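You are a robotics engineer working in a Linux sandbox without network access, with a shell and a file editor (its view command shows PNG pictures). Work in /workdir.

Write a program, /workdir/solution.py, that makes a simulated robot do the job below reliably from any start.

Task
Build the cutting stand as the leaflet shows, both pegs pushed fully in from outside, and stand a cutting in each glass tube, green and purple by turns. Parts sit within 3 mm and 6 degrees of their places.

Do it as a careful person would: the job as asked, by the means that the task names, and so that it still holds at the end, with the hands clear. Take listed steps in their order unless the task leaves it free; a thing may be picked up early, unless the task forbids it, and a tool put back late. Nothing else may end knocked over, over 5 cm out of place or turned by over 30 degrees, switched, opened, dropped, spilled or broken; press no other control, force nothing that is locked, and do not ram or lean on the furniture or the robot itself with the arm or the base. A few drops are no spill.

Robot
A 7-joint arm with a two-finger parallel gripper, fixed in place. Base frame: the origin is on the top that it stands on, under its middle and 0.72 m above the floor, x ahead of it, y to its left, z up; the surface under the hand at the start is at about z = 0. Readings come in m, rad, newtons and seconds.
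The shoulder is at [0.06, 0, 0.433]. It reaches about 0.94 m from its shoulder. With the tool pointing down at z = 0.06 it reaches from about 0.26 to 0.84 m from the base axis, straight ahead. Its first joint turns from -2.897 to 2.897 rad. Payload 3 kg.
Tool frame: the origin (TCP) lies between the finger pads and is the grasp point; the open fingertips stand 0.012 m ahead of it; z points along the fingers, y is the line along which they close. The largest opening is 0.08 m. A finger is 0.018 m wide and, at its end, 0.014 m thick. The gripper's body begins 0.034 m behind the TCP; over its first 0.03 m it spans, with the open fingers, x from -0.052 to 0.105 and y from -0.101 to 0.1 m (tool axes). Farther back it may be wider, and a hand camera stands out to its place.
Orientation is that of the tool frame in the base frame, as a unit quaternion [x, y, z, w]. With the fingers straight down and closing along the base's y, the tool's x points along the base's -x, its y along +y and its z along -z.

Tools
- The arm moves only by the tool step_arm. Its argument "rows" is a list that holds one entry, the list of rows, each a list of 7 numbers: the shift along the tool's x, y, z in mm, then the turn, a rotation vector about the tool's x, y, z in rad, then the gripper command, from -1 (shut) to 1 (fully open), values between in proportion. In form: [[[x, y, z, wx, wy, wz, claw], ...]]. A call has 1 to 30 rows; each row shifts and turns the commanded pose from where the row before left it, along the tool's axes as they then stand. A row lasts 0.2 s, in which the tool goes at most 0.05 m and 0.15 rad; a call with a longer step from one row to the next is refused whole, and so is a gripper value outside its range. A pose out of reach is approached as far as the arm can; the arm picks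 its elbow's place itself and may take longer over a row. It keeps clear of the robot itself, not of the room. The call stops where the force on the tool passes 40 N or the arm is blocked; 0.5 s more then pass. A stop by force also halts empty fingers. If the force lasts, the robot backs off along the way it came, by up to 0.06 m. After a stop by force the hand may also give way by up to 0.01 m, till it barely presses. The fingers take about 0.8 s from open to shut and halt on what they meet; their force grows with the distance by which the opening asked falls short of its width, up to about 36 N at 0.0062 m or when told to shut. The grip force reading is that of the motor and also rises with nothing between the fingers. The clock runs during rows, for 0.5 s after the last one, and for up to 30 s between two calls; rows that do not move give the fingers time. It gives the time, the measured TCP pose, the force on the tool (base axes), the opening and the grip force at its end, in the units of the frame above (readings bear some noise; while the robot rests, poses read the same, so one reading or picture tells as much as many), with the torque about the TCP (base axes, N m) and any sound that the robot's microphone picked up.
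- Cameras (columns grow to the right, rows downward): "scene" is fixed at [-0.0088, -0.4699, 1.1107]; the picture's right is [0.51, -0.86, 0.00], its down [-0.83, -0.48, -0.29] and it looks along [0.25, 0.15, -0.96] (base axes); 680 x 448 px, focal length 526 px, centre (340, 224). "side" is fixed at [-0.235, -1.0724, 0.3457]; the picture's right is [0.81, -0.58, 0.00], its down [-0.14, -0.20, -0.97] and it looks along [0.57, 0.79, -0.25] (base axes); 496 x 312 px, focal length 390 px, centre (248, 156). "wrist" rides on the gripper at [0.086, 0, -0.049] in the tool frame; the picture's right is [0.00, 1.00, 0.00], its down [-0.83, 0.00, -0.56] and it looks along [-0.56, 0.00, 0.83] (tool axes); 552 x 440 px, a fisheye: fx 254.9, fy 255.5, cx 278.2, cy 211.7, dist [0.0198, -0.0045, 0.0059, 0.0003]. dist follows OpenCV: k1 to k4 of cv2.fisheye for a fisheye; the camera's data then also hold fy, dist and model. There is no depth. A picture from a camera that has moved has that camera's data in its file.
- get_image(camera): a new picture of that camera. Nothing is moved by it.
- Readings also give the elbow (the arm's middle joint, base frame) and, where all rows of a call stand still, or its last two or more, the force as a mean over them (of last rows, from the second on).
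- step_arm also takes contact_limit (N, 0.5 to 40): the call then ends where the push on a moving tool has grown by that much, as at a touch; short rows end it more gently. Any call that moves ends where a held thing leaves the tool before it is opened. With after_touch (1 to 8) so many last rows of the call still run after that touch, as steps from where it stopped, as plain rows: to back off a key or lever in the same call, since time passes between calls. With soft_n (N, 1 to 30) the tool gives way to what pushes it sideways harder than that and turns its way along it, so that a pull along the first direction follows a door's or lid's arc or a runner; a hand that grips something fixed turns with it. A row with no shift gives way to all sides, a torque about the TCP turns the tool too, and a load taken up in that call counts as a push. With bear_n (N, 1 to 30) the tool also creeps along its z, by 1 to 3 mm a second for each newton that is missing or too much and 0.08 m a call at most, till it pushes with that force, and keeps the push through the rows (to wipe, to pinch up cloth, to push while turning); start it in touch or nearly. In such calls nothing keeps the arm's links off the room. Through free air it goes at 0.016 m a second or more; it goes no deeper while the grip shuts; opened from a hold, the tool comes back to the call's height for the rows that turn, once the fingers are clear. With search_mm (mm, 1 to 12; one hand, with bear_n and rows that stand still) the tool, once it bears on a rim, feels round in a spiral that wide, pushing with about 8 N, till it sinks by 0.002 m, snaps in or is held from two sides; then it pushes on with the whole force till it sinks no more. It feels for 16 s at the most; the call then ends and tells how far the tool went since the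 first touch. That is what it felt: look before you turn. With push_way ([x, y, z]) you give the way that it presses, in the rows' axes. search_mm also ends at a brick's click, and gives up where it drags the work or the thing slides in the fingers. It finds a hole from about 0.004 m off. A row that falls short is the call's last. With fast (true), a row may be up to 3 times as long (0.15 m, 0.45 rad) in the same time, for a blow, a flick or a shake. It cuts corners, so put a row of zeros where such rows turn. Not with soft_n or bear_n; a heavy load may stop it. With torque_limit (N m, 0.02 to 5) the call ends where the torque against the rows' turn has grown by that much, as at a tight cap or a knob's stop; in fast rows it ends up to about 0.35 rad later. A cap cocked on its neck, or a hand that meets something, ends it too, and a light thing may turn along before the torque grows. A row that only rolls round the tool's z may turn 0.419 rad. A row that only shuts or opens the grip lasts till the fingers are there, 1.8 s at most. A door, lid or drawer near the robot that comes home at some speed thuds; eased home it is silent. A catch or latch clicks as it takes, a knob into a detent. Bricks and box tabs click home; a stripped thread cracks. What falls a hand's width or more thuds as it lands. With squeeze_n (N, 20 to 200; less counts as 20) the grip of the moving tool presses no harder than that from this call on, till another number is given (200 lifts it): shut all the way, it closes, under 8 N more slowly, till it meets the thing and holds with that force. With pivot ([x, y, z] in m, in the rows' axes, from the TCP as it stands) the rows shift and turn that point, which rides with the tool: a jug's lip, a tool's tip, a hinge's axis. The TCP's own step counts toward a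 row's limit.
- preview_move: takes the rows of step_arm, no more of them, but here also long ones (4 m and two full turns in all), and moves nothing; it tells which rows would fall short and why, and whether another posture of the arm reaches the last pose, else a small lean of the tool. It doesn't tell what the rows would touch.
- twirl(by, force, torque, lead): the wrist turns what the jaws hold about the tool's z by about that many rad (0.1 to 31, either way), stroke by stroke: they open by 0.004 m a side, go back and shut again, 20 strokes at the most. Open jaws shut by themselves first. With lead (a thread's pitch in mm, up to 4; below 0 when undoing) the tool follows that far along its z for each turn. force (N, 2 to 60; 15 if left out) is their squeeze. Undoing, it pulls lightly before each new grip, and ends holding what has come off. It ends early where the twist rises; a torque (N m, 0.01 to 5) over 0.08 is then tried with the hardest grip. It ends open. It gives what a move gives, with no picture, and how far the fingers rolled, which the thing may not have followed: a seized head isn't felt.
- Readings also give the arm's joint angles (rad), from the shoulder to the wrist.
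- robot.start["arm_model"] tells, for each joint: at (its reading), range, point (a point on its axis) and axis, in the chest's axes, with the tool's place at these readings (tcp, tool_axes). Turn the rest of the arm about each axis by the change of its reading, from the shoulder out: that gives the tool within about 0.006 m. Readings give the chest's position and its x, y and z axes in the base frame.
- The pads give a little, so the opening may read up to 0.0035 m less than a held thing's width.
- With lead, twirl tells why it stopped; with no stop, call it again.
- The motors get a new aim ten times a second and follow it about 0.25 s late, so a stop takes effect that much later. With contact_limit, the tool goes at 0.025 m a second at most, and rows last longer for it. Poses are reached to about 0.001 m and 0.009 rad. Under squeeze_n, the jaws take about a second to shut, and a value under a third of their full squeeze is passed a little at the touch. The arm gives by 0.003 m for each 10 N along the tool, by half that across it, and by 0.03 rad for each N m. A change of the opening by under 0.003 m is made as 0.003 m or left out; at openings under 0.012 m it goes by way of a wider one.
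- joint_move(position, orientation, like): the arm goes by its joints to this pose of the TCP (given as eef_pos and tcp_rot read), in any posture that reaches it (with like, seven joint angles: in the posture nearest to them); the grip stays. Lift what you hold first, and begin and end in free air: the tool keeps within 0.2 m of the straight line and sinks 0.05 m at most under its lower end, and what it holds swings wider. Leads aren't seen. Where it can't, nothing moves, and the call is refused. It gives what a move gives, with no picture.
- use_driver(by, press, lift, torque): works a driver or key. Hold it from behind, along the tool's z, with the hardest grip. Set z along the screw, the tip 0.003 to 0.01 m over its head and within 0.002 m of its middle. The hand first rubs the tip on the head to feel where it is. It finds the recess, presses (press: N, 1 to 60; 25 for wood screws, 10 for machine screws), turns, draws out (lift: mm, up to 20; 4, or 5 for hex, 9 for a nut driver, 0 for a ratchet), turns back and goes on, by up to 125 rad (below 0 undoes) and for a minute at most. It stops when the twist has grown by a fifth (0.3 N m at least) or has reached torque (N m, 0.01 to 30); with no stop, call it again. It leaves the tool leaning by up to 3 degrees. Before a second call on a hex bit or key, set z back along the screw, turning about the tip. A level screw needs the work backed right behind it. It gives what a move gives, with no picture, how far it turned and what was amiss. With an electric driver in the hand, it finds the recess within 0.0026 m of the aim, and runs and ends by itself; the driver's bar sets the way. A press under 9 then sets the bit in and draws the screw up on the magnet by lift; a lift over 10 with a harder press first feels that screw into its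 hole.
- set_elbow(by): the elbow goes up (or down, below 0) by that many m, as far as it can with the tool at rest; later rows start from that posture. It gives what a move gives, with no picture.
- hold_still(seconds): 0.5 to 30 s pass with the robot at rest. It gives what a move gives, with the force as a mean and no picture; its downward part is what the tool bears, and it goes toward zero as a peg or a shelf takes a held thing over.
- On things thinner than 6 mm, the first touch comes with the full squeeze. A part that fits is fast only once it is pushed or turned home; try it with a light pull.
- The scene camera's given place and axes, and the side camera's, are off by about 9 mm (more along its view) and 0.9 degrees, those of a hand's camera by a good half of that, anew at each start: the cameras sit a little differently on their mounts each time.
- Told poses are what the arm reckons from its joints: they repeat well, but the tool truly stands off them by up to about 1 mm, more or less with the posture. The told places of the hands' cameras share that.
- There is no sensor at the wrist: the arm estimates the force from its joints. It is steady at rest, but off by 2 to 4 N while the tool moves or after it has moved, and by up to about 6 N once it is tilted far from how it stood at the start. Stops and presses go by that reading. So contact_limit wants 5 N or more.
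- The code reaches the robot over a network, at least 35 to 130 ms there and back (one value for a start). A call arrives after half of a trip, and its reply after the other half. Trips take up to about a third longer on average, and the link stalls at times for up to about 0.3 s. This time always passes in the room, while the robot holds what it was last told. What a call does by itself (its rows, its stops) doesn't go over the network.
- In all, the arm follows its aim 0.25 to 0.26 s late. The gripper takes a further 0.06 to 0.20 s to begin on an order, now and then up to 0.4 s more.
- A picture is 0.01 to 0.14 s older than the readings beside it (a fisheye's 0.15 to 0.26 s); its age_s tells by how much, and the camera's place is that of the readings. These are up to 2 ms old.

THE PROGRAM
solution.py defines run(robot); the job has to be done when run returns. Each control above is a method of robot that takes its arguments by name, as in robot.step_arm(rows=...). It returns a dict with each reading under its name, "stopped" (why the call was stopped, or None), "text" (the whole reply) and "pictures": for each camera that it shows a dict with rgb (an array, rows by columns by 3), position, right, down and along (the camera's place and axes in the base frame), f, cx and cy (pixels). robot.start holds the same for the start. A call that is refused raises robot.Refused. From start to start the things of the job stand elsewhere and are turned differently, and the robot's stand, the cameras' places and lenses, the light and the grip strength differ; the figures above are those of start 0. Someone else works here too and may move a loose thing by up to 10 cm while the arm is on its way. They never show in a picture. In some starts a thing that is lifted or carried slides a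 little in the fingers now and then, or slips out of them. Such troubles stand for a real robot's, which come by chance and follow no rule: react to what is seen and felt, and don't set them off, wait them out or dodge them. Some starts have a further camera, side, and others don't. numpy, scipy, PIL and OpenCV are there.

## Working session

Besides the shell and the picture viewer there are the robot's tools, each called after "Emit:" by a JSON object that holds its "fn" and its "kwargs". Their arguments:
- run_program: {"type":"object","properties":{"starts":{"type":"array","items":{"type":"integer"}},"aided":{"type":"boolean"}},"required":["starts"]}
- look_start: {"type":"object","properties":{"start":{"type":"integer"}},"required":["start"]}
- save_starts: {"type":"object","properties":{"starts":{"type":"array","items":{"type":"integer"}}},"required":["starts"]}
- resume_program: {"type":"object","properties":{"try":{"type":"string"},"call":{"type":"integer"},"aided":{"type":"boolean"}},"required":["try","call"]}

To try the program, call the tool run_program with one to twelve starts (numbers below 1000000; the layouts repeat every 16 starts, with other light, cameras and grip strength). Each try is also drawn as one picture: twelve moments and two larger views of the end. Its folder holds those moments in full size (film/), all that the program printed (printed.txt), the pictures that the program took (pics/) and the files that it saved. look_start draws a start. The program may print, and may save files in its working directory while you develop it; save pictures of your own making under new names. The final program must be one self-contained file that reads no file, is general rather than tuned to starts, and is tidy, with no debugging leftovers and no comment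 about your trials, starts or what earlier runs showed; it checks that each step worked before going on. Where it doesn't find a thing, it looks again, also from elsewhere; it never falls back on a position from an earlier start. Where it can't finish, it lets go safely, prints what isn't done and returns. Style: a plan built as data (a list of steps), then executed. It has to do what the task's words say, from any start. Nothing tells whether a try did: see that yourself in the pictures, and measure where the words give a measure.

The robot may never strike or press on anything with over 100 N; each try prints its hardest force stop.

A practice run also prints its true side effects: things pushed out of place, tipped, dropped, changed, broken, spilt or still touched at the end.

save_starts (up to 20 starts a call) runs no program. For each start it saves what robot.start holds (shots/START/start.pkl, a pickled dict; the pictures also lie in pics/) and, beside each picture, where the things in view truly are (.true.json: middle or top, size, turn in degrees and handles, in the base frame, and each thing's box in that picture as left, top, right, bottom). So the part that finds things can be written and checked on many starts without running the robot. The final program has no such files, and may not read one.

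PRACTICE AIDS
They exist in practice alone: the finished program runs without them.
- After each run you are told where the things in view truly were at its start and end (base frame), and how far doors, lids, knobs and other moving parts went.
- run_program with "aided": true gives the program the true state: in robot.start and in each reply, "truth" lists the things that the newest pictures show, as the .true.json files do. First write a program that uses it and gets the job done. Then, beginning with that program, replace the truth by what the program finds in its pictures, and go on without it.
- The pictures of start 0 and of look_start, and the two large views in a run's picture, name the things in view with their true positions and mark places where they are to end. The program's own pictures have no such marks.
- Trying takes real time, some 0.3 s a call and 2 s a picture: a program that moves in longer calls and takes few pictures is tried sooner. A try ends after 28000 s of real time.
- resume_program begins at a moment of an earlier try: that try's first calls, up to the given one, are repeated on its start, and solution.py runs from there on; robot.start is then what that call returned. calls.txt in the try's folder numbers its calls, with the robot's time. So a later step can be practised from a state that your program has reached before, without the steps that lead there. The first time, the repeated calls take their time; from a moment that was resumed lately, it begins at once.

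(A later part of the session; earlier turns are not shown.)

Emit:
{"fn": "run_program", "kwargs": {"starts": [40000,40001,40002,40003,40004,40005,40006,40007,40008,40009,40010,40011]}}

```text
start 40000: the program ran to its end; ended at 1089 s after 640 calls; force stops 0; side effects: none; picture: runs/084_start40000/film.png
truly, at the start (base frame, m): cutting stand base middle [0.212, -0.216, 0.011], turned -61.0 degrees; stand end middle [0.382, 0.046, 0.067], turned -90.0 degrees; cross peg middle [0.185, 0.048, 0.015], turned 119.0 degrees; stand end middle [0.302, 0.046, 0.067], turned -90.0 degrees; cross peg middle [0.23, 0.048, 0.015], turned 119.0 degrees; lower rail middle [0.298, 0.136, 0.02], turned 0.0 degrees; top rail middle [0.298, 0.223, 0.02], turned 0.0 degrees; glass tube middle [0.215, -0.44, 0.066], turned -90.0 degrees; mint cutting middle [0.332, -0.44, 0.086], turned -90.0 degrees; glass tube middle [0.215, -0.49, 0.066], turned -90.0 degrees; inch plant cutting middle [0.436, -0.568, 0.013], turned -71.0 degrees; glass tube middle [0.215, -0.54, 0.066], turned -90.0 degrees; mint cutting middle [0.332, -0.49, 0.086], turned -90.0 degrees; glass tube middle [0.215, -0.59, 0.066], turned -90.0 degrees; inch plant cutting middle [0.24, -0.696, 0.008], turned 79.0 degrees; glass tube middle [0.215, -0.64, 0.066], turned -90.0 degrees
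truly, at the end (base frame, m): cutting stand base middle [0.289, -0.18, 0.011], turned -91.0 degrees; stand end middle [0.287, -0.298, 0.063], turned -91.0 degrees; cross peg middle [0.287, -0.301, 0.106], turned -93.0 degrees; stand end middle [0.291, -0.062, 0.063], turned -91.0 degrees; cross peg middle [0.291, -0.059, 0.106], turned 85.0 degrees; lower rail middle [0.289, -0.18, 0.051], turned -91.0 degrees; top rail middle [0.289, -0.18, 0.093], turned -91.0 degrees; glass tube middle [0.291, -0.1, 0.075], turned -108.0 degrees; mint cutting middle [0.285, -0.097, 0.102], turned 47.0 degrees; glass tube middle [0.288, -0.22, 0.075], turned -32.0 degrees; inch plant cutting middle [0.284, -0.138, 0.102], turned 82.0 degrees; glass tube middle [0.288, -0.259, 0.075], turned 104.0 degrees; mint cutting middle [0.285, -0.177, 0.102], turned 37.0 degrees; glass tube middle [0.289, -0.14, 0.075], turned 166.0 degrees; inch plant cutting middle [0.287, -0.216, 0.102], turned -112.0 degrees; glass tube middle [0.289, -0.18, 0.075], turned -120.0 degrees
1 messages; last: The stand is built, with a cutting in each tube. real 1418

start 40001: the program ran to its end; ended at 1031 s after 581 calls; force stops 0; side effects: none; picture: runs/084_start40001/film.png
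truly, at the start (base frame, m): cutting stand base middle [0.556, 0.071, 0.011], turned 50.0 degrees; stand end middle [0.293, -0.028, 0.067], turned 32.0 degrees; cross peg middle [0.396, -0.196, 0.015], turned -119.0 degrees; stand end middle [0.335, -0.096, 0.067], turned 32.0 degrees; cross peg middle [0.372, -0.158, 0.015], turned -119.0 degrees; lower rail middle [0.261, -0.148, 0.02], turned 122.0 degrees; top rail middle [0.187, -0.194, 0.02], turned 122.0 degrees; glass tube middle [0.689, 0.216, 0.066], turned 45.0 degrees; mint cutting middle [0.545, 0.285, 0.009], turned 15.0 degrees; glass tube middle [0.725, 0.251, 0.066], turned 45.0 degrees; inch plant cutting middle [0.652, 0.485, 0.011], turned -51.0 degrees; glass tube middle [0.76, 0.286, 0.066], turned 45.0 degrees; mint cutting middle [0.642, 0.334, 0.086], turned 45.0 degrees; glass tube middle [0.796, 0.322, 0.066], turned 45.0 degrees; inch plant cutting middle [0.698, 0.424, 0.056], turned -171.0 degrees; glass tube middle [0.831, 0.357, 0.066], turned 45.0 degrees
truly, at the end (base frame, m): cutting stand base middle [0.5, 0.039, 0.011], turned 50.0 degrees; stand end middle [0.424, -0.052, 0.063], turned 50.0 degrees; cross peg middle [0.423, -0.054, 0.106], turned -123.0 degrees; stand end middle [0.576, 0.129, 0.063], turned -130.0 degrees; cross peg middle [0.577, 0.131, 0.106], turned -117.0 degrees; lower rail middle [0.5, 0.039, 0.051], turned -130.0 degrees; top rail middle [0.5, 0.038, 0.093], turned -130.0 degrees; glass tube middle [0.525, 0.069, 0.075], turned 110.0 degrees; mint cutting middle [0.501, 0.042, 0.102], turned 96.0 degrees; glass tube middle [0.551, 0.1, 0.075], turned 35.0 degrees; inch plant cutting middle [0.526, 0.075, 0.102], turned 45.0 degrees; glass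 tube middle [0.5, 0.039, 0.075], turned -130.0 degrees; mint cutting middle [0.551, 0.095, 0.102], turned -122.0 degrees; glass tube middle [0.474, 0.009, 0.075], turned 51.0 degrees; inch plant cutting middle [0.475, 0.004, 0.102], turned -127.0 degrees; glass tube middle [0.449, -0.022, 0.075], turned 65.0 degrees
1 messages; last: The stand is built, with a cutting in each tube. real 1286

start 40002: the program ran to its end; ended at 1407 s after 876 calls; force stops 1, the hardest at 40 N; side effects: none; picture: runs/084_start40002/film.png
truly, at the start (base frame, m): cutting stand base middle [0.241, -0.281, 0.011], turned -89.0 degrees; stand end middle [0.365, -0.058, 0.067], turned -88.0 degrees; cross peg middle [0.168, -0.065, 0.015], turned 122.0 degrees; stand end middle [0.285, -0.061, 0.067], turned -88.0 degrees; cross peg middle [0.213, -0.063, 0.015], turned 122.0 degrees; lower rail middle [0.277, 0.028, 0.02], turned 2.0 degrees; top rail middle [0.273, 0.115, 0.02], turned 2.0 degrees; glass tube middle [0.22, -0.56, 0.066], turned -93.0 degrees; mint cutting middle [0.308, -0.546, 0.013], turned 121.0 degrees; glass tube middle [0.217, -0.61, 0.066], turned -93.0 degrees; inch plant cutting middle [0.28, -0.743, 0.012], turned -5.0 degrees; glass tube middle [0.214, -0.66, 0.066], turned -93.0 degrees; mint cutting middle [0.334, -0.617, 0.086], turned -93.0 degrees; glass tube middle [0.211, -0.71, 0.066], turned -93.0 degrees; inch plant cutting middle [0.383, -0.792, 0.013], turned 152.0 degrees; glass tube middle [0.208, -0.76, 0.066], turned -93.0 degrees
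truly, at the end (base frame, m): cutting stand base middle [0.265, -0.26, 0.011], turned -100.0 degrees; stand end middle [0.244, -0.376, 0.063], turned 80.0 degrees; cross peg middle [0.243, -0.378, 0.106], turned -59.0 degrees; stand end middle [0.286, -0.144, 0.063], turned -100.0 degrees; cross peg middle [0.286, -0.142, 0.106], turned 101.0 degrees; lower rail middle [0.264, -0.26, 0.051], turned -100.0 degrees; top rail middle [0.264, -0.26, 0.093], turned -100.0 degrees; glass tube middle [0.27, -0.221, 0.075], turned 79.0 degrees; mint cutting middle [0.279, -0.185, 0.102], turned -105.0 degrees; glass tube middle [0.265, -0.26, 0.075], turned 50.0 degrees; inch plant cutting middle [0.255, -0.302, 0.102], turned -141.0 degrees; glass tube middle [0.251, -0.338, 0.075], turned -39.0 degrees; mint cutting middle [0.254, -0.339, 0.102], turned 96.0 degrees; glass tube middle [0.258, -0.3, 0.075], turned -93.0 degrees; inch plant cutting middle [0.271, -0.225, 0.102], turned -89.0 degrees; glass tube middle [0.278, -0.182, 0.075], turned 140.0 degrees
1 messages; last: The stand is built, with a cutting in each tube. real 1799

start 40003: the program ran to its end; ended at 1278 s after 742 calls; force stops 0; side effects: none; picture: runs/084_start40003/film.png
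truly, at the start (base frame, m): cutting stand base middle [0.35, 0.313, 0.011], turned 85.0 degrees; stand end middle [0.223, 0.087, 0.067], turned 91.0 degrees; cross peg middle [0.42, 0.088, 0.015], turned -60.0 degrees; stand end middle [0.303, 0.088, 0.067], turned 91.0 degrees; cross peg middle [0.375, 0.088, 0.015], turned -60.0 degrees; lower rail middle [0.309, -0.002, 0.02], turned -179.0 degrees; top rail middle [0.31, -0.089, 0.02], turned -179.0 degrees; glass tube middle [0.335, 0.54, 0.066], turned 90.0 degrees; mint cutting middle [0.212, 0.497, 0.011], turned 85.0 degrees; glass tube middle [0.335, 0.59, 0.066], turned 90.0 degrees; inch plant cutting middle [0.218, 0.692, 0.086], turned 94.0 degrees; glass tube middle [0.335, 0.64, 0.066], turned 90.0 degrees; mint cutting middle [0.194, 0.625, 0.05], turned -165.0 degrees; glass tube middle [0.335, 0.69, 0.066], turned 90.0 degrees; inch plant cutting middle [0.14, 0.829, 0.008], turned -63.0 degrees; glass tube middle [0.335, 0.74, 0.066], turned 90.0 degrees
truly, at the end (base frame, m): cutting stand base middle [0.35, 0.318, 0.011], turned 85.0 degrees; stand end middle [0.339, 0.201, 0.063], turned 85.0 degrees; cross peg middle [0.339, 0.199, 0.106], turned -110.0 degrees; stand end middle [0.361, 0.436, 0.063], turned 85.0 degrees; cross peg middle [0.361, 0.439, 0.106], turned 90.0 degrees; lower rail middle [0.35, 0.318, 0.051], turned -95.0 degrees; top rail middle [0.35, 0.318, 0.093], turned -95.0 degrees; glass tube middle [0.347, 0.278, 0.075], turned 26.0 degrees; mint cutting middle [0.34, 0.239, 0.102], turned 112.0 degrees; glass tube middle [0.358, 0.398, 0.075], turned 43.0 degrees; inch plant cutting middle [0.356, 0.359, 0.102], turned 68.0 degrees; glass tube middle [0.35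, 0.318, 0.075], turned -35.0 degrees; mint cutting middle [0.355, 0.395, 0.102], turned -92.0 degrees; glass tube middle [0.353, 0.358, 0.075], turned -170.0 degrees; inch plant cutting middle [0.35, 0.28, 0.102], turned -149.0 degrees; glass tube middle [0.343, 0.238, 0.075], turned -17.0 degrees
3 messages; last: green cutting in tube 3: the green cutting couldn't be reached | The stand is built, with a cutting in each tube. real 1654

start 40004: the program ran to its end; ended at 1153 s after 658 calls; force stops 0; side effects: none; picture: runs/084_start40004/film.png
truly, at the start (base frame, m): cutting stand base middle [0.334, 0.34, 0.011], turned 100.0 degrees; stand end middle [0.185, 0.098, 0.067], turned 92.0 degrees; cross peg middle [0.382, 0.103, 0.015], turned -59.0 degrees; stand end middle [0.265, 0.101, 0.067], turned 92.0 degrees; cross peg middle [0.337, 0.102, 0.015], turned -59.0 degrees; lower rail middle [0.272, 0.011, 0.02], turned -178.0 degrees; top rail middle [0.275, -0.076, 0.02], turned -178.0 degrees; glass tube middle [0.335, 0.59, 0.066], turned 90.0 degrees; mint cutting middle [0.226, 0.624, 0.071], turned -142.0 degrees; glass tube middle [0.335, 0.64, 0.066], turned 90.0 degrees; inch plant cutting middle [0.136, 0.747, 0.012], turned -63.0 degrees; glass tube middle [0.335, 0.69, 0.066], turned 90.0 degrees; mint cutting middle [0.221, 0.642, 0.086], turned 93.0 degrees; glass tube middle [0.335, 0.74, 0.066], turned 90.0 degrees; inch plant cutting middle [0.218, 0.789, 0.086], turned 90.0 degrees; glass tube middle [0.335, 0.79, 0.066], turned 90.0 degrees
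truly, at the end (base frame, m): cutting stand base middle [0.334, 0.339, 0.011], turned 100.0 degrees; stand end middle [0.355, 0.222, 0.063], turned 100.0 degrees; cross peg middle [0.355, 0.22, 0.106], turned -82.0 degrees; stand end middle [0.314, 0.455, 0.063], turned 100.0 degrees; cross peg middle [0.314, 0.457, 0.106], turned -83.0 degrees; lower rail middle [0.334, 0.338, 0.051], turned -80.0 degrees; top rail middle [0.334, 0.338, 0.093], turned -80.0 degrees; glass tube middle [0.328, 0.377, 0.075], turned -93.0 degrees; mint cutting middle [0.343, 0.26, 0.102], turned 102.0 degrees; glass tube middle [0.335, 0.337, 0.075], turned -5.0 degrees; inch plant cutting middle [0.331, 0.375, 0.102], turned 30.0 degrees; glass tube middle [0.32, 0.417, 0.075], turned 114.0 degrees; mint cutting middle [0.316, 0.415, 0.102], turned 155.0 degrees; glass tube middle [0.341, 0.298, 0.075], turned 114.0 degrees; inch plant cutting middle [0.337, 0.298, 0.102], turned 90.0 degrees; glass tube middle [0.347, 0.259, 0.075], turned 100.0 degrees
2 messages; last: purple cutting in tube 2: the purple cutting doesn't show on the stand | The stand is built, with a cutting in each tube. real 1469

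start 40005: the program ran to its end; ended at 986 s after 580 calls; force stops 0; side effects: none; picture: runs/084_start40005/film.png
truly, at the start (base frame, m): cutting stand base middle [0.409, -0.316, 0.011], turned -1.0 degrees; stand end middle [0.187, -0.194, 0.067], turned 1.0 degrees; cross peg middle [0.189, -0.391, 0.015], turned -150.0 degrees; stand end middle [0.188, -0.274, 0.067], turned 1.0 degrees; cross peg middle [0.188, -0.346, 0.015], turned -150.0 degrees; lower rail middle [0.098, -0.281, 0.02], turned 91.0 degrees; top rail middle [0.011, -0.282, 0.02], turned 91.0 degrees; glass tube middle [0.64, -0.335, 0.066], turned 0.0 degrees; mint cutting middle [0.59, -0.231, 0.014], turned 22.0 degrees; glass tube middle [0.69, -0.335, 0.066], turned 0.0 degrees; inch plant cutting middle [0.789, -0.218, 0.086], turned 0.0 degrees; glass tube middle [0.74, -0.335, 0.066], turned 0.0 degrees; mint cutting middle [0.639, -0.135, 0.014], turned -106.0 degrees; glass tube middle [0.79, -0.335, 0.066], turned 0.0 degrees; inch plant cutting middle [0.839, -0.218, 0.086], turned 0.0 degrees; glass tube middle [0.84, -0.335, 0.066], turned 0.0 degrees
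truly, at the end (base frame, m): cutting stand base middle [0.409, -0.315, 0.011], turned -1.0 degrees; stand end middle [0.291, -0.313, 0.063], turned -1.0 degrees; cross peg middle [0.288, -0.313, 0.106], turned 179.0 degrees; stand end middle [0.527, -0.317, 0.063], turned -1.0 degrees; cross peg middle [0.529, -0.317, 0.106], turned 163.0 degrees; lower rail middle [0.408, -0.315, 0.051], turned 179.0 degrees; top rail middle [0.409, -0.315, 0.093], turned 179.0 degrees; glass tube middle [0.368, -0.314, 0.075], turned -76.0 degrees; mint cutting middle [0.486, -0.312, 0.102], turned 70.0 degrees; glass tube middle [0.488, -0.316, 0.075], turned 104.0 degrees; inch plant cutting middle [0.451, -0.314, 0.102], turned 45.0 degrees; glass tube middle [0.408, -0.316, 0.075], turned -61.0 degrees; mint cutting middle [0.328, -0.312, 0.102], turned -150.0 degrees; glass tube middle [0.449, -0.316, 0.075], turned -47.0 degrees; inch plant cutting middle [0.367, -0.31, 0.102], turned -21.0 degrees; glass tube middle [0.329, -0.314, 0.075], turned 58.0 degrees
1 messages; last: The stand is built, with a cutting in each tube. real 1267

start 40006: the program ran to its end; ended at 1287 s after 713 calls; force stops 0; side effects: none; picture: runs/084_start40006/film.png
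truly, at the start (base frame, m): cutting stand base middle [0.314, 0.353, 0.011], turned 82.0 degrees; stand end middle [0.196, 0.102, 0.067], turned 94.0 degrees; cross peg middle [0.392, 0.113, 0.015], turned -57.0 degrees; stand end middle [0.275, 0.107, 0.067], turned 94.0 degrees; cross peg middle [0.347, 0.11, 0.015], turned -57.0 degrees; lower rail middle [0.286, 0.017, 0.02], turned -176.0 degrees; top rail middle [0.291, -0.07, 0.02], turned -176.0 degrees; glass tube middle [0.338, 0.603, 0.066], turned 91.0 degrees; mint cutting middle [0.192, 0.564, 0.013], turned 66.0 degrees; glass tube middle [0.337, 0.653, 0.066], turned 91.0 degrees; inch plant cutting middle [0.269, 0.783, 0.012], turned -165.0 degrees; glass tube middle [0.336, 0.703, 0.066], turned 91.0 degrees; mint cutting middle [0.071, 0.669, 0.013], turned -105.0 degrees; glass tube middle [0.335, 0.753, 0.066], turned 91.0 degrees; inch plant cutting middle [0.131, 0.83, 0.008], turned -52.0 degrees; glass tube middle [0.334, 0.803, 0.066], turned 91.0 degrees
truly, at the end (base frame, m): cutting stand base middle [0.312, 0.338, 0.011], turned 82.0 degrees; stand end middle [0.294, 0.221, 0.063], turned 82.0 degrees; cross peg middle [0.294, 0.219, 0.106], turned -98.0 degrees; stand end middle [0.329, 0.454, 0.063], turned 82.0 degrees; cross peg middle [0.329, 0.456, 0.106], turned -61.0 degrees; lower rail middle [0.311, 0.337, 0.051], turned -98.0 degrees; top rail middle [0.311, 0.337, 0.093], turned -98.0 degrees; glass tube middle [0.318, 0.376, 0.075], turned 22.0 degrees; mint cutting middle [0.296, 0.259, 0.102], turned 128.0 degrees; glass tube middle [0.323, 0.416, 0.075], turned 22.0 degrees; inch plant cutting middle [0.32, 0.375, 0.102], turned 9.0 degrees; glass tube middle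 [0.31, 0.337, 0.075], turned 7.0 degrees; mint cutting middle [0.306, 0.335, 0.102], turned 74.0 degrees; glass tube middle [0.305, 0.297, 0.075], turned 127.0 degrees; inch plant cutting middle [0.299, 0.295, 0.102], turned 117.0 degrees; glass tube middle [0.299, 0.257, 0.075], turned 126.0 degrees
1 messages; last: The stand is built, with a cutting in each tube. real 1603

start 40007: the program ran to its end; ended at 1244 s after 679 calls; force stops 0; side effects: none; picture: runs/084_start40007/film.png
truly, at the start (base frame, m): cutting stand base middle [0.346, 0.054, 0.011], turned -139.0 degrees; stand end middle [0.613, 0.14, 0.067], turned -137.0 degrees; cross peg middle [0.48, 0.286, 0.015], turned 72.0 degrees; stand end middle [0.559, 0.199, 0.067], turned -137.0 degrees; cross peg middle [0.511, 0.253, 0.015], turned 72.0 degrees; lower rail middle [0.621, 0.264, 0.02], turned -47.0 degrees; top rail middle [0.685, 0.323, 0.02], turned -47.0 degrees; glass tube middle [0.194, -0.12, 0.066], turned -135.0 degrees; mint cutting middle [0.36, -0.255, 0.013], turned -139.0 degrees; glass tube middle [0.158, -0.156, 0.066], turned -135.0 degrees; inch plant cutting middle [0.171, -0.309, 0.086], turned -135.0 degrees; glass tube middle [0.123, -0.191, 0.066], turned -135.0 degrees; mint cutting middle [0.305, -0.313, 0.013], turned 174.0 degrees; glass tube middle [0.088, -0.226, 0.066], turned -135.0 degrees; inch plant cutting middle [0.1, -0.327, 0.013], turned 129.0 degrees; glass tube middle [0.053, -0.262, 0.066], turned -135.0 degrees
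truly, at the end (base frame, m): cutting stand base middle [0.363, 0.051, 0.011], turned -116.0 degrees; stand end middle [0.414, 0.156, 0.063], turned -116.0 degrees; cross peg middle [0.309, -0.058, 0.106], turned -115.0 degrees; stand end middle [0.31, -0.055, 0.063], turned -116.0 degrees; cross peg middle [0.416, 0.159, 0.106], turned 99.0 degrees; lower rail middle [0.362, 0.05, 0.051], turned 64.0 degrees; top rail middle [0.362, 0.05, 0.093], turned 64.0 degrees; glass tube middle [0.363, 0.05, 0.075], turned 137.0 degrees; mint cutting middle [0.326, -0.026, 0.102], turned -135.0 degrees; glass tube middle [0.327, -0.022, 0.075], turned 167.0 degrees; inch plant cutting middle [0.377, 0.086, 0.103], turned -70.0 degrees; glass tube middle [0.343, 0.014, 0.075], turned -163.0 degrees; mint cutting middle [0.363, 0.047, 0.102], turned 145.0 degrees; glass tube middle [0.398, 0.122, 0.075], turned 65.0 degrees; inch plant cutting middle [0.341, 0.011, 0.103], turned 140.0 degrees; glass tube middle [0.38, 0.086, 0.075], turned 4.0 degrees
1 messages; last: The stand is built, with a cutting in each tube. real 1617

start 40008: the program ran to its end; ended at 1342 s after 749 calls; force stops 0; side effects: none; picture: runs/084_start40008/film.png
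truly, at the start (base frame, m): cutting stand base middle [0.22, -0.108, 0.011], turned -103.0 degrees; stand end middle [0.352, 0.122, 0.067], turned -86.0 degrees; cross peg middle [0.156, 0.11, 0.015], turned 123.0 degrees; stand end middle [0.272, 0.117, 0.067], turned -86.0 degrees; cross peg middle [0.201, 0.113, 0.015], turned 123.0 degrees; lower rail middle [0.262, 0.206, 0.02], turned 4.0 degrees; top rail middle [0.256, 0.293, 0.02], turned 4.0 degrees; glass tube middle [0.215, -0.34, 0.066], turned -90.0 degrees; mint cutting middle [0.315, -0.283, 0.01], turned -68.0 degrees; glass tube middle [0.215, -0.39, 0.066], turned -90.0 degrees; inch plant cutting middle [0.332, -0.489, 0.086], turned -90.0 degrees; glass tube middle [0.215, -0.44, 0.066], turned -90.0 degrees; mint cutting middle [0.448, -0.414, 0.014], turned 142.0 degrees; glass tube middle [0.215, -0.49, 0.066], turned -90.0 degrees; inch plant cutting middle [0.363, -0.581, 0.013], turned 107.0 degrees; glass tube middle [0.215, -0.54, 0.066], turned -90.0 degrees
truly, at the end (base frame, m): cutting stand base middle [0.311, -0.095, 0.011], turned -97.0 degrees; stand end middle [0.297, -0.213, 0.063], turned 83.0 degrees; cross peg middle [0.297, -0.216, 0.106], turned -100.0 degrees; stand end middle [0.325, 0.021, 0.063], turned -97.0 degrees; cross peg middle [0.325, 0.024, 0.106], turned 82.0 degrees; lower rail middle [0.311, -0.095, 0.051], turned 83.0 degrees; top rail middle [0.311, -0.096, 0.093], turned 83.0 degrees; glass tube middle [0.32, -0.016, 0.075], turned -38.0 degrees; mint cutting middle [0.32, -0.02, 0.102], turned -92.0 degrees; glass tube middle [0.315, -0.055, 0.075], turned 8.0 degrees; inch plant cutting middle [0.303, -0.136, 0.102], turned 13.0 degrees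; glass tube middle [0.307, -0.135, 0.075], turned 68.0 degrees; mint cutting middle [0.308, -0.093, 0.102], turned -163.0 degrees; glass tube middle [0.31, -0.095, 0.075], turned 172.0 degrees; inch plant cutting middle [0.32, -0.061, 0.102], turned -123.0 degrees; glass tube middle [0.301, -0.174, 0.075], turned -22.0 degrees
1 messages; last: The stand is built, with a cutting in each tube. real 1700

start 40009: the program ran to its end; ended at 1025 s after 592 calls; force stops 0; side effects: none; picture: runs/084_start40009/film.png
truly, at the start (base frame, m): cutting stand base middle [0.339, 0.368, 0.011], turned 106.0 degrees; stand end middle [0.2, 0.138, 0.067], turned 94.0 degrees; cross peg middle [0.396, 0.149, 0.015], turned -57.0 degrees; stand end middle [0.279, 0.143, 0.067], turned 94.0 degrees; cross peg middle [0.351, 0.147, 0.015], turned -57.0 degrees; lower rail middle [0.29, 0.054, 0.02], turned -176.0 degrees; top rail middle [0.296, -0.033, 0.02], turned -176.0 degrees; glass tube middle [0.335, 0.59, 0.066], turned 90.0 degrees; mint cutting middle [0.22, 0.553, 0.011], turned 76.0 degrees; glass tube middle [0.335, 0.64, 0.066], turned 90.0 degrees; inch plant cutting middle [0.221, 0.738, 0.086], turned 91.0 degrees; glass tube middle [0.335, 0.69, 0.066], turned 90.0 degrees; mint cutting middle [0.132, 0.661, 0.013], turned 131.0 degrees; glass tube middle [0.335, 0.74, 0.066], turned 90.0 degrees; inch plant cutting middle [0.267, 0.789, 0.039], turned -163.0 degrees; glass tube middle [0.335, 0.79, 0.066], turned 90.0 degrees
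truly, at the end (base frame, m): cutting stand base middle [0.339, 0.367, 0.011], turned 106.0 degrees; stand end middle [0.372, 0.254, 0.063], turned 106.0 degrees; cross peg middle [0.373, 0.252, 0.106], turned -74.0 degrees; stand end middle [0.306, 0.481, 0.063], turned -74.0 degrees; cross peg middle [0.306, 0.483, 0.106], turned -60.0 degrees; lower rail middle [0.339, 0.367, 0.051], turned -74.0 degrees; top rail middle [0.339, 0.367, 0.093], turned -74.0 degrees; glass tube middle [0.327, 0.406, 0.075], turned -119.0 degrees; mint cutting middle [0.358, 0.29, 0.102], turned -180.0 degrees; glass tube middle [0.35, 0.329, 0.075], turned 31.0 degrees; inch plant cutting middle [0.324, 0.405, 0.102], turned 144.0 degrees; glass tube middle [0.318, 0.444, 0.075], turned -89.0 degrees; mint cutting middle [0.34, 0.369, 0.102], turned -165.0 degrees; glass tube middle [0.339, 0.367, 0.075], turned -13.0 degrees; inch plant cutting middle [0.345, 0.33, 0.102], turned 89.0 degrees; glass tube middle [0.362, 0.291, 0.075], turned 136.0 degrees
1 messages; last: The stand is built, with a cutting in each tube. real 1303

start 40010: the program ran to its end; ended at 1071 s after 606 calls; force stops 0; side effects: none; picture: runs/084_start40010/film.png
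truly, at the start (base frame, m): cutting stand base middle [0.4, -0.342, 0.011], turned 3.0 degrees; stand end middle [0.195, -0.185, 0.067], turned 0.0 degrees; cross peg middle [0.194, -0.382, 0.015], turned -150.0 degrees; stand end middle [0.195, -0.265, 0.067], turned 0.0 degrees; cross peg middle [0.194, -0.337, 0.015], turned -150.0 degrees; lower rail middle [0.105, -0.27, 0.02], turned 90.0 degrees; top rail middle [0.018, -0.27, 0.02], turned 90.0 degrees; glass tube middle [0.654, -0.341, 0.066], turned 2.0 degrees; mint cutting middle [0.609, -0.167, 0.013], turned -121.0 degrees; glass tube middle [0.704, -0.339, 0.066], turned 2.0 degrees; inch plant cutting middle [0.79, -0.117, 0.01], turned -73.0 degrees; glass tube middle [0.754, -0.337, 0.066], turned 2.0 degrees; mint cutting middle [0.699, -0.222, 0.086], turned 2.0 degrees; glass tube middle [0.804, -0.335, 0.066], turned 2.0 degrees; inch plant cutting middle [0.886, -0.23, 0.013], turned -45.0 degrees; glass tube middle [0.853, -0.333, 0.066], turned 2.0 degrees
truly, at the end (base frame, m): cutting stand base middle [0.399, -0.342, 0.011], turned 4.0 degrees; stand end middle [0.281, -0.35, 0.063], turned 4.0 degrees; cross peg middle [0.279, -0.35, 0.106], turned -175.0 degrees; stand end middle [0.517, -0.334, 0.063], turned -176.0 degrees; cross peg middle [0.52, -0.333, 0.106], turned 164.0 degrees; lower rail middle [0.399, -0.342, 0.051], turned -176.0 degrees; top rail middle [0.4, -0.342, 0.093], turned -176.0 degrees; glass tube middle [0.439, -0.34, 0.075], turned 34.0 degrees; mint cutting middle [0.32, -0.353, 0.102], turned 128.0 degrees; glass tube middle [0.399, -0.342, 0.075], turned 123.0 degrees; inch plant cutting middle [0.442, -0.339, 0.102], turned 69.0 degrees; glass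 tube middle [0.479, -0.336, 0.075], turned -176.0 degrees; mint cutting middle [0.48, -0.332, 0.102], turned 36.0 degrees; glass tube middle [0.359, -0.344, 0.075], turned 49.0 degrees; inch plant cutting middle [0.357, -0.339, 0.109], turned 100.0 degrees; glass tube middle [0.32, -0.348, 0.075], turned 66.0 degrees
2 messages; last: purple cutting in tube 4: the purple cutting is hard to get at | The stand is built, with a cutting in each tube. real 1327

start 40011: the program ran to its end; ended at 1455 s after 749 calls; force stops 0; side effects: none; picture: runs/084_start40011/film.png
truly, at the start (base frame, m): cutting stand base middle [0.319, 0.381, 0.011], turned 86.0 degrees; stand end middle [0.198, 0.142, 0.067], turned 85.0 degrees; cross peg middle [0.394, 0.122, 0.015], turned -66.0 degrees; stand end middle [0.278, 0.134, 0.067], turned 85.0 degrees; cross peg middle [0.35, 0.126, 0.015], turned -66.0 degrees; lower rail middle [0.274, 0.044, 0.02], turned 175.0 degrees; top rail middle [0.266, -0.043, 0.02], turned 175.0 degrees; glass tube middle [0.336, 0.591, 0.066], turned 92.0 degrees; mint cutting middle [0.219, 0.587, 0.086], turned 92.0 degrees; glass tube middle [0.334, 0.641, 0.066], turned 92.0 degrees; inch plant cutting middle [0.214, 0.736, 0.086], turned 92.0 degrees; glass tube middle [0.332, 0.691, 0.066], turned 92.0 degrees; mint cutting middle [0.217, 0.637, 0.086], turned 92.0 degrees; glass tube middle [0.331, 0.741, 0.066], turned 92.0 degrees; inch plant cutting middle [0.291, 0.772, 0.012], turned 177.0 degrees; glass tube middle [0.329, 0.791, 0.066], turned 92.0 degrees
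truly, at the end (base frame, m): cutting stand base middle [0.312, 0.348, 0.011], turned 103.0 degrees; stand end middle [0.34, 0.233, 0.063], turned 103.0 degrees; cross peg middle [0.341, 0.231, 0.106], turned -80.0 degrees; stand end middle [0.285, 0.463, 0.063], turned 103.0 degrees; cross peg middle [0.285, 0.465, 0.106], turned 102.0 degrees; lower rail middle [0.313, 0.348, 0.051], turned -77.0 degrees; top rail middle [0.313, 0.349, 0.093], turned -77.0 degrees; glass tube middle [0.304, 0.387, 0.075], turned 61.0 degrees; mint cutting middle [0.291, 0.427, 0.102], turned -101.0 degrees; glass tube middle [0.294, 0.425, 0.075], turned -69.0 degrees; inch plant cutting middle [0.324, 0.312, 0.102], turned 161.0 degrees; glass tube middle [0.313, 0.348, 0.075], turned 74.0 degrees; mint cutting middle [0.308, 0.349, 0.102], turned 137.0 degrees; glass tube middle [0.322, 0.31, 0.075], turned -82.0 degrees; inch plant cutting middle [0.308, 0.388, 0.102], turned -95.0 degrees; glass tube middle [0.332, 0.27, 0.075], turned -41.0 degrees
3 messages; last: purple cutting in tube 2: the purple cutting met the tube's rim | The stand is built, with a cutting in each tube. real 1775
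```

```bash
cd /workdir && grep -h "STOP" runs/084_start40002/log.txt | grep -v touch; for r in runs/084_*; do echo $r; grep '^!!' $r/log.txt; done; ls runs/084_start40002 runs/084_start40002/film
```

```text
  [58] STOP row 2: it sank and bears again, or is held from two sides; the commanded pose is now the measured one F=[-1.6, 2.4, 1.7]
  [306] STOP row 2: the force on the tool passed its limit at 40 N (the readings are from after the stop); the commanded pose is now the measured one F=[-1.4, 3.6, 0.9]
  [565] STOP row 2: it sank and bears again, or is held from two sides; the commanded pose is now the measured one F=[-2.3, 1.7, 2.6]
runs/084_start40000
!! The stand is built, with a cutting in each tube.
runs/084_start40001
!! The stand is built, with a cutting in each tube.
runs/084_start40002
!! The stand is built, with a cutting in each tube.
runs/084_start40003
!! green cutting in tube 1: the hand is caught
!! green cutting in tube 3: the green cutting couldn't be reached
!! The stand is built, with a cutting in each tube.
runs/084_start40004
!! purple cutting in tube 2: the purple cutting doesn't show on the stand
!! The stand is built, with a cutting in each tube.
runs/084_start40005
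!! The stand is built, with a cutting in each tube.
runs/084_start40006
!! The stand is built, with a cutting in each tube.
runs/084_start40007
!! The stand is built, with a cutting in each tube.
runs/084_start40008
!! The stand is built, with a cutting in each tube.
runs/084_start40009
!! The stand is built, with a cutting in each tube.
runs/084_start40010
!! purple cutting in tube 4: the purple cutting is hard to get at
!! The stand is built, with a cutting in each tube.
runs/084_start40011
!! top rail on the ends: the top rail slipped out of the fingers
!! purple cutting in tube 2: the purple cutting met the tube's rim
!! The stand is built, with a cutting in each tube.
runs/084_start40002:
calls.txt
film
film.png
log.txt
notes.pkl
pics
printed.txt
rec.pkl
solution.py

runs/084_start40002/film:
00_0s.png
01_47s.png
02_98s.png
03_143s.png
04_228s.png
05_317s.png
06_488s.png
07_677s.png
08_837s.png
09_980s.png
10_1215s.png
11_1407s.png
```

View /workdir/runs/084_start40010/film.png

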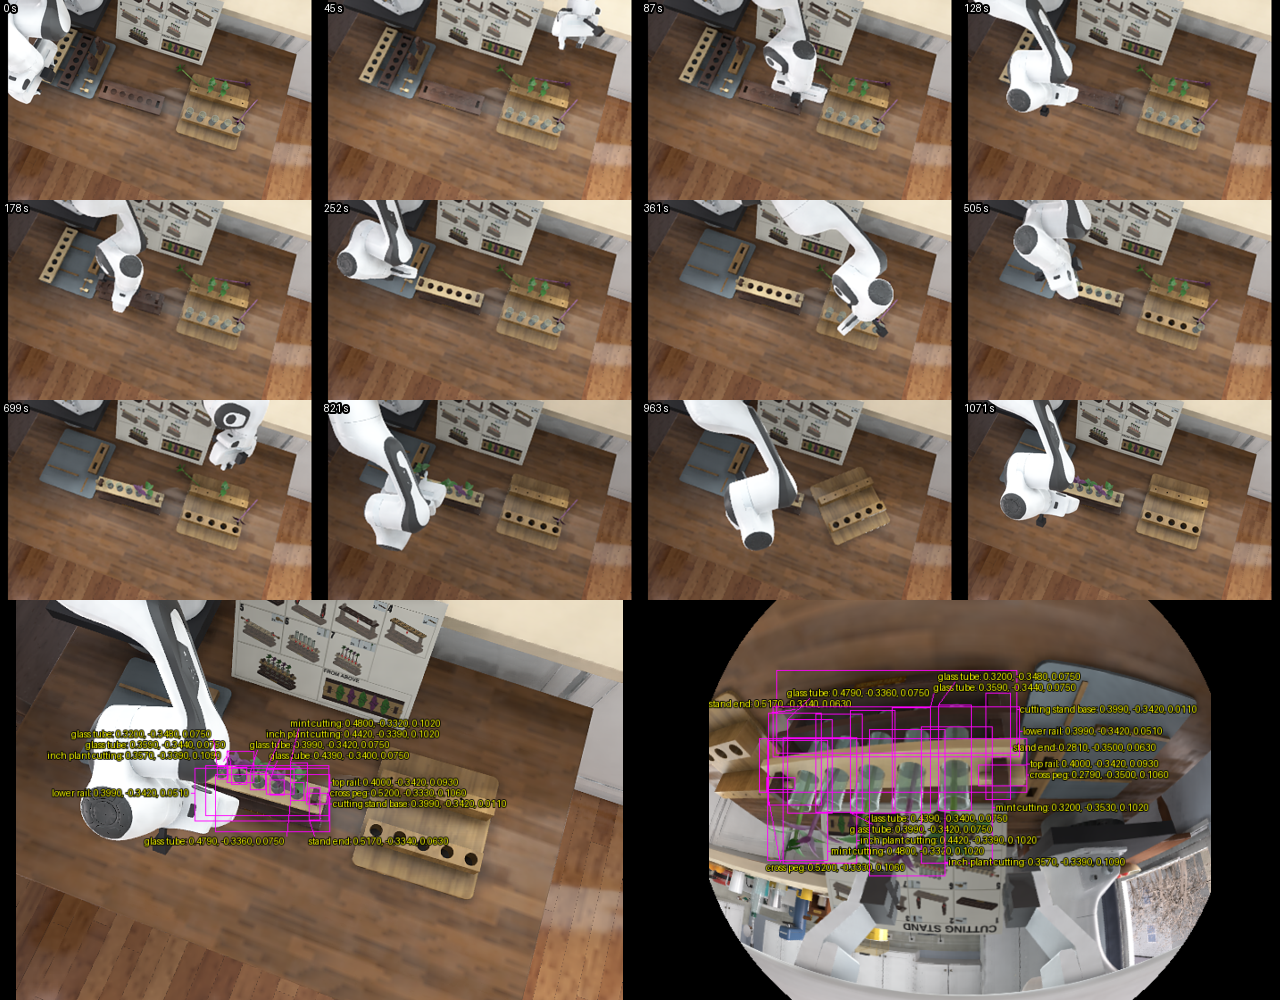

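```bash
cd /workdir && cat src/00_head.py src/40_arm.py src/90_run.py
```

```text
"""Builds the cutting stand, fills it with glass tubes and stands a cutting in each tube."""
import collections
import contextlib
import copy
import functools
import heapq
import itertools

import cv2
import numpy as np
from scipy.optimize import least_squares
from scipy.spatial.transform import Rotation

MM = 1e-3
DEG = np.pi / 180
EX, EY, EZ = np.eye(3)


class Trouble(Exception):
    """A step didn't work out; it may be tried again."""


# ---------------------------------------------------------------- poses (4 x 4, metres)

def unit(v):
    v = np.asarray(v, float)
    return v / np.maximum(np.linalg.norm(v, axis=-1, keepdims=True), 1e-12)


def pose(position=(0, 0, 0), turn=(0, 0, 0)):
    """The pose with this position and this rotation vector; both may be stacks."""
    position, turn = np.broadcast_arrays(np.asarray(position, float), np.asarray(turn, float))
    T = np.zeros(position.shape[:-1] + (4, 4))
    T[..., :3, :3] = Rotation.from_rotvec(turn.reshape(-1, 3).copy()).as_matrix().reshape(turn.shape + (3,))
    T[..., :3, 3] = position
    T[..., 3, 3] = 1
    return T


def turned(yaw):
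    return pose(turn=np.multiply.outer(yaw, EZ))


def spot(x, y, z, yaw=0.0):
    """A pose from mm and degrees."""
    return pose(np.array([x, y, z]) * MM, yaw * DEG * EZ)


def frame(position, z, x):
    """The pose whose z axis is z and whose x axis is as near to x as can be."""
    z = unit(z)
    x = unit(x - z * np.dot(x, z))
    T = np.eye(4)
    T[:3] = np.column_stack([x, np.cross(z, x), z, position])
    return T


def inv(T):
    return np.linalg.inv(T)


def moved(T, shift):
    """The pose T, shifted in the base's axes."""
    T = T.copy()
    T[..., :3, 3] += shift
    return T


def carry(T, points):
    return np.asarray(points) @ T[:3, :3].T + T[:3, 3]


def twist(T):
    """Shift and rotation vector of a pose, as six numbers."""
    return np.concatenate([T[:3, 3], Rotation.from_matrix(T[:3, :3]).as_rotvec()])


def gap(A, B):
    """Distance and angle between two poses."""
    d = twist(inv(A) @ B)
    return np.linalg.norm(d[:3]), np.linalg.norm(d[3:])


def blend(A, B, share):
    d = twist(inv(A) @ B)
    return A @ pose(np.multiply.outer(share, d[:3]), np.multiply.outer(share, d[3:]))


def heading(angle):
    return np.array([np.cos(angle), np.sin(angle), 0.0])


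def yaw_of(T):
    return np.arctan2(T[1, 0], T[0, 0])


def steps(reach, step):
    """Offsets from -reach to reach, the small ones first."""
    count = int(round(reach / step))
    return np.array(sorted(np.arange(-count, count + 1) * step, key=abs))


# ---------------------------------------------------------------- driving the arm

WIDEST = 0.08
ROW_TIME = 0.2


class Arm:
    """The robot's controls, in terms of poses in the base frame."""

    def __init__(self, robot):
        self.robot = robot
        self.mishaps = (Trouble, robot.Refused, ValueError, LookupError)       # what may end a step early
        self.hand = Body("hand", None)
        self.mounts = collections.defaultdict(Mount)
        self._note(robot.start)
        self.aim = self.T       # the commanded pose, from which the next rows go on
        self.opening = min(self.width, WIDEST)
        self.first = {name: self._view(name, picture) for name, picture in robot.start["pictures"].items()}
        self.at_rest = True
        self.bumps = []         # where the tool was when the arm met something in a quick move

    @property
    def T(self):
        return self.hand.T

    def _note(self, reply):
        self.hand.T = pose(reply["eef_pos"])
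        self.hand.T[:3, :3] = Rotation.from_quat(reply["tcp_rot"]).as_matrix()
        self.q, self.stopped = np.array(reply["joint angles"], float), reply.get("stopped")
        self.width, self.squeeze = reply["width"], reply["grasp_force"]
        self.force = np.array(reply["force"], float)  # dev
        self.hand.shape = hand_shape(round(self.width, 3))
        self.at_rest = False

    def _view(self, camera, picture):
        return View(picture, self.mounts[camera], self.T, round(self.width, 3))

    def _send(self, moves, **options):
        claw = float(np.clip(2 * self.opening / WIDEST - 1, -1, 1))
        rows = [[float(v) for v in move * [1e3, 1e3, 1e3, 1, 1, 1]] + [claw] for move in moves]
        self._note(self.robot.step_arm(rows=[rows], **options))

    def _arrived(self, aim):
        """Notes the commanded pose, unless the tool has stayed far from it."""
        distance, angle = gap(self.T, aim)
        near = distance < 0.005 and angle < 0.04
        self.aim = aim if near else self.T
        return near

    def glide(self, corners, speed=0.06, touch=None, rest=False, **options):
        """Goes straight from pose to pose; touch (N) ends it at a contact. Tells whether it got there."""
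        way = [self.aim] + list(corners)
        poses = line_up(way, speed * ROW_TIME, 0.06)
        moves = [twist(move) for move in inv(poses[:-1]) @ poses[1:]] + [np.zeros(6)] * (2 if rest else 0)
        if touch:
            options["contact_limit"] = touch
        for some in np.array_split(np.array(moves), -(-len(moves) // 30)):
            self._send(some, **options)
            if self.stopped:
                poses = line_up(way, 0.0003, 0.003)
                self._arrived(poses[np.argmin(((poses - self.T)[:, :3] ** 2 @ [0.01, 0.01, 0.01, 1]).sum(1))])
                return False
        self.at_rest = rest
        return self._arrived(way[-1])

    def land(self, T, tip, axis, tolerances):
        """Goes to T, and comes at it anew along an axis till a tip is as near to its place as the tolerances ask.

        tip is in the tool's axes; each tolerance is a direction, divided by the miss that is allowed along it.
        """
        way = [T]
        for _ in range(8):
            self.aim = blend(self.aim, self.T, 0.4)
            if not self.glide(way, touch=10, rest=True):
                return False
            note("      land", (carry(self.T, tip) - carry(T, tip)) @ tolerances.T)  # dev
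            if np.linalg.norm(tolerances @ (carry(self.T, tip) - carry(T, tip))) < 1:
                break
            way = [moved(T, 0.002 * axis), T]
        return True

    def feel(self, way):
        """Presses the held thing along a way and feels round for a hole, till it sinks no more."""
        self._send(np.zeros((2, 6)), bear_n=8, search_mm=4, push_way=(way @ self.T[:3, :3]).tolist())
        self.aim = self.T

    def wipe(self, stroke):
        """Goes along a stroke with the fingertips bearing lightly on what is under them."""
        count = int(np.linalg.norm(stroke) / 0.003) + 1
        move = np.append(stroke @ self.T[:3, :3] / count, np.zeros(3))
        self._send([0 * move] * 4 + [move] * count, bear_n=5)
        self.aim = self.T

    def jaws(self, opening, squeeze=None):
        self.opening = min(opening, WIDEST)
        self._send(np.zeros((3, 6)), **({"squeeze_n": squeeze} if squeeze else {}))
        self.at_rest = True

    def swing(self, q):
        """Goes by its joints to this posture, in halves if need be, and slowly near a bump. Tells whether it got there."""
        way, long = forward(np.linspace(self.q, q, 12))[0], np.abs(q - self.q).max() > 0.6
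        if any(np.linalg.norm(way[:, :3, 3] - bump, axis=1).min() < 0.12 for bump in self.bumps):
            if long:
                return self.swing((self.q + q) / 2) and self.swing(q)
            if not self.glide(way[3::4], touch=12) and self.stopped:
                return False
        T = way[-1]
        try:
            self._note(self.robot.joint_move(position=T[:3, 3].tolist(), like=q.tolist(),
                                             orientation=Rotation.from_matrix(T[:3, :3]).as_quat().tolist()))
        except self.robot.Refused:
            return long and self.swing((self.q + q) / 2) and self.swing(q)
        self._arrived(T)
        if self.stopped and "left the tool" not in self.stopped:
            self.bumps.append(self.T[:3, 3])
        return not self.stopped

    def look(self, camera="wrist"):
        if not self.at_rest:
            self._send(np.zeros((1, 6)))
            self.at_rest = True
        view = self._view(camera, self.robot.get_image(camera=camera)["pictures"][camera])
        self.hand.T = view.tool
        return view


# ---------------------------------------------------------------- the plan

# A step: what it's called, its action, the part, the part's place in the base's axes, the way there as shifts in mm,
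# the gates on that way, and the earlier steps that are checked again if it fails.
Step = collections.namedtuple("Step", "text action part place way gates needs", defaults=[None, None, None, (), ()])


def slot(mouth, play):
    """The gate of a rail's slot."""
    return Gate(mouth, 3.5, 5.5, 3.6, play, min(play), 20)


SET_ENDS = [Step("end in the base", Builder.install, "end", spot(x, 0, 0), [(0, 0, 50)],
                 [Gate(TENON, 3.5, 6, 4.5, (0.9, 0.9), 1.5, 5, feel=True)]) for x in (END_AT, -END_AT)]
LOCK_RAIL = [Step("peg fully in its end", Builder.install, "peg", spot(side * 123.9, 0, PEG_HEIGHT, 90 + 90 * side),
                  [(side * 34, 0, 35), (side * 34, 0, 0)],
                  [Gate(24, 4, 12, 3.5, (0.9, 0.9), 1.5, 7), Gate(14, 3, 16, 4, (0.9, 0.9), 0.9, 5, optional=True)])
             for side in (-1, 1)]
STAND_CUTTINGS = [Step(f"{colour} cutting in tube {tube + 1}", Builder.install, f"{colour} cutting",
                       spot(-HOLES[tube], 0, 4 - CUP_DEPTH), [(0, 0, 135)], [Gate(TUBE_LENGTH - 4, 12, 20, 10, (4, 4), 5, 6)])
                  for tube, colour in enumerate(("green", "purple", "green", "purple", "green"))]

# The stages in their order; within a stage, a step that fails is tried again after the others.
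PLAN = [
    [Step("survey of the table", Builder.survey)],
    [Step("room round the base", Builder.make_room, "base", [(-170, 0), (0, 0), (170, 0)])],
    SET_ENDS,
    [Step("room round the tray", Builder.make_room, "tray", [(-112, -92), (-67, -92), (-40, 0), (40, 0), (-40, 87), (40, 87)])],
    [Step("lower rail on the ends", Builder.install, "lower rail", spot(0, 0, LOW_SEAT + 5), [(0, 0, 105)],
          [slot(END_TOP - LOW_SEAT, (0.55, 3)), slot(TOP_SEAT - LOW_SEAT, (2, 0.45))], SET_ENDS)],
    [Step("top rail on the ends", Builder.install, "top rail", spot(0, 0, TOP_SEAT + 5), [(0, 0, 63)],
          [slot(END_TOP - TOP_SEAT, (0.55, 1.5))])],
    LOCK_RAIL,
    [Step(f"tube {tube + 1} in the stand", Builder.install, "tube", spot(-x, 0, -CUP_DEPTH), [(0, 0, 135)])
     for tube, x in enumerate(HOLES)],
    STAND_CUTTINGS,
    [Step("board back in its place", Builder.put_back)],
    LOCK_RAIL + STAND_CUTTINGS,
]
TRIES = 5


def work_through(stage, builder):
    """Carries out the steps of a stage; gives those that failed for good."""
    queue, failed = collections.deque((step, 1) for step in stage), []
    while queue:
        step, tries = queue.popleft()
        checkpoint(builder, step)  # dev
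        try:
            step.action(builder, step)
        except builder.arm.mishaps as trouble:
            isinstance(trouble, Trouble) or print(_tb.format_exc())  # dev
            print(f"{step.text}: {trouble}")
            if tries < TRIES:
                queue += [(earlier, 1) for earlier in step.needs] + [(step, tries + 1)]
            else:
                failed.append(step)
    return failed


def run(robot):
    builder = Builder(Bench(Arm(robot)))
    for index, stage in enumerate(PLAN):
        failed = work_through(stage, builder)
        if failed:
            builder.let_go()
            undone = failed + [step for later in PLAN[index + 1:-1] for step in later]
            print("Not done: " + "; ".join(step.text for step in undone))
            break
    else:
        print("The stand is built, with a cutting in each tube.")
```

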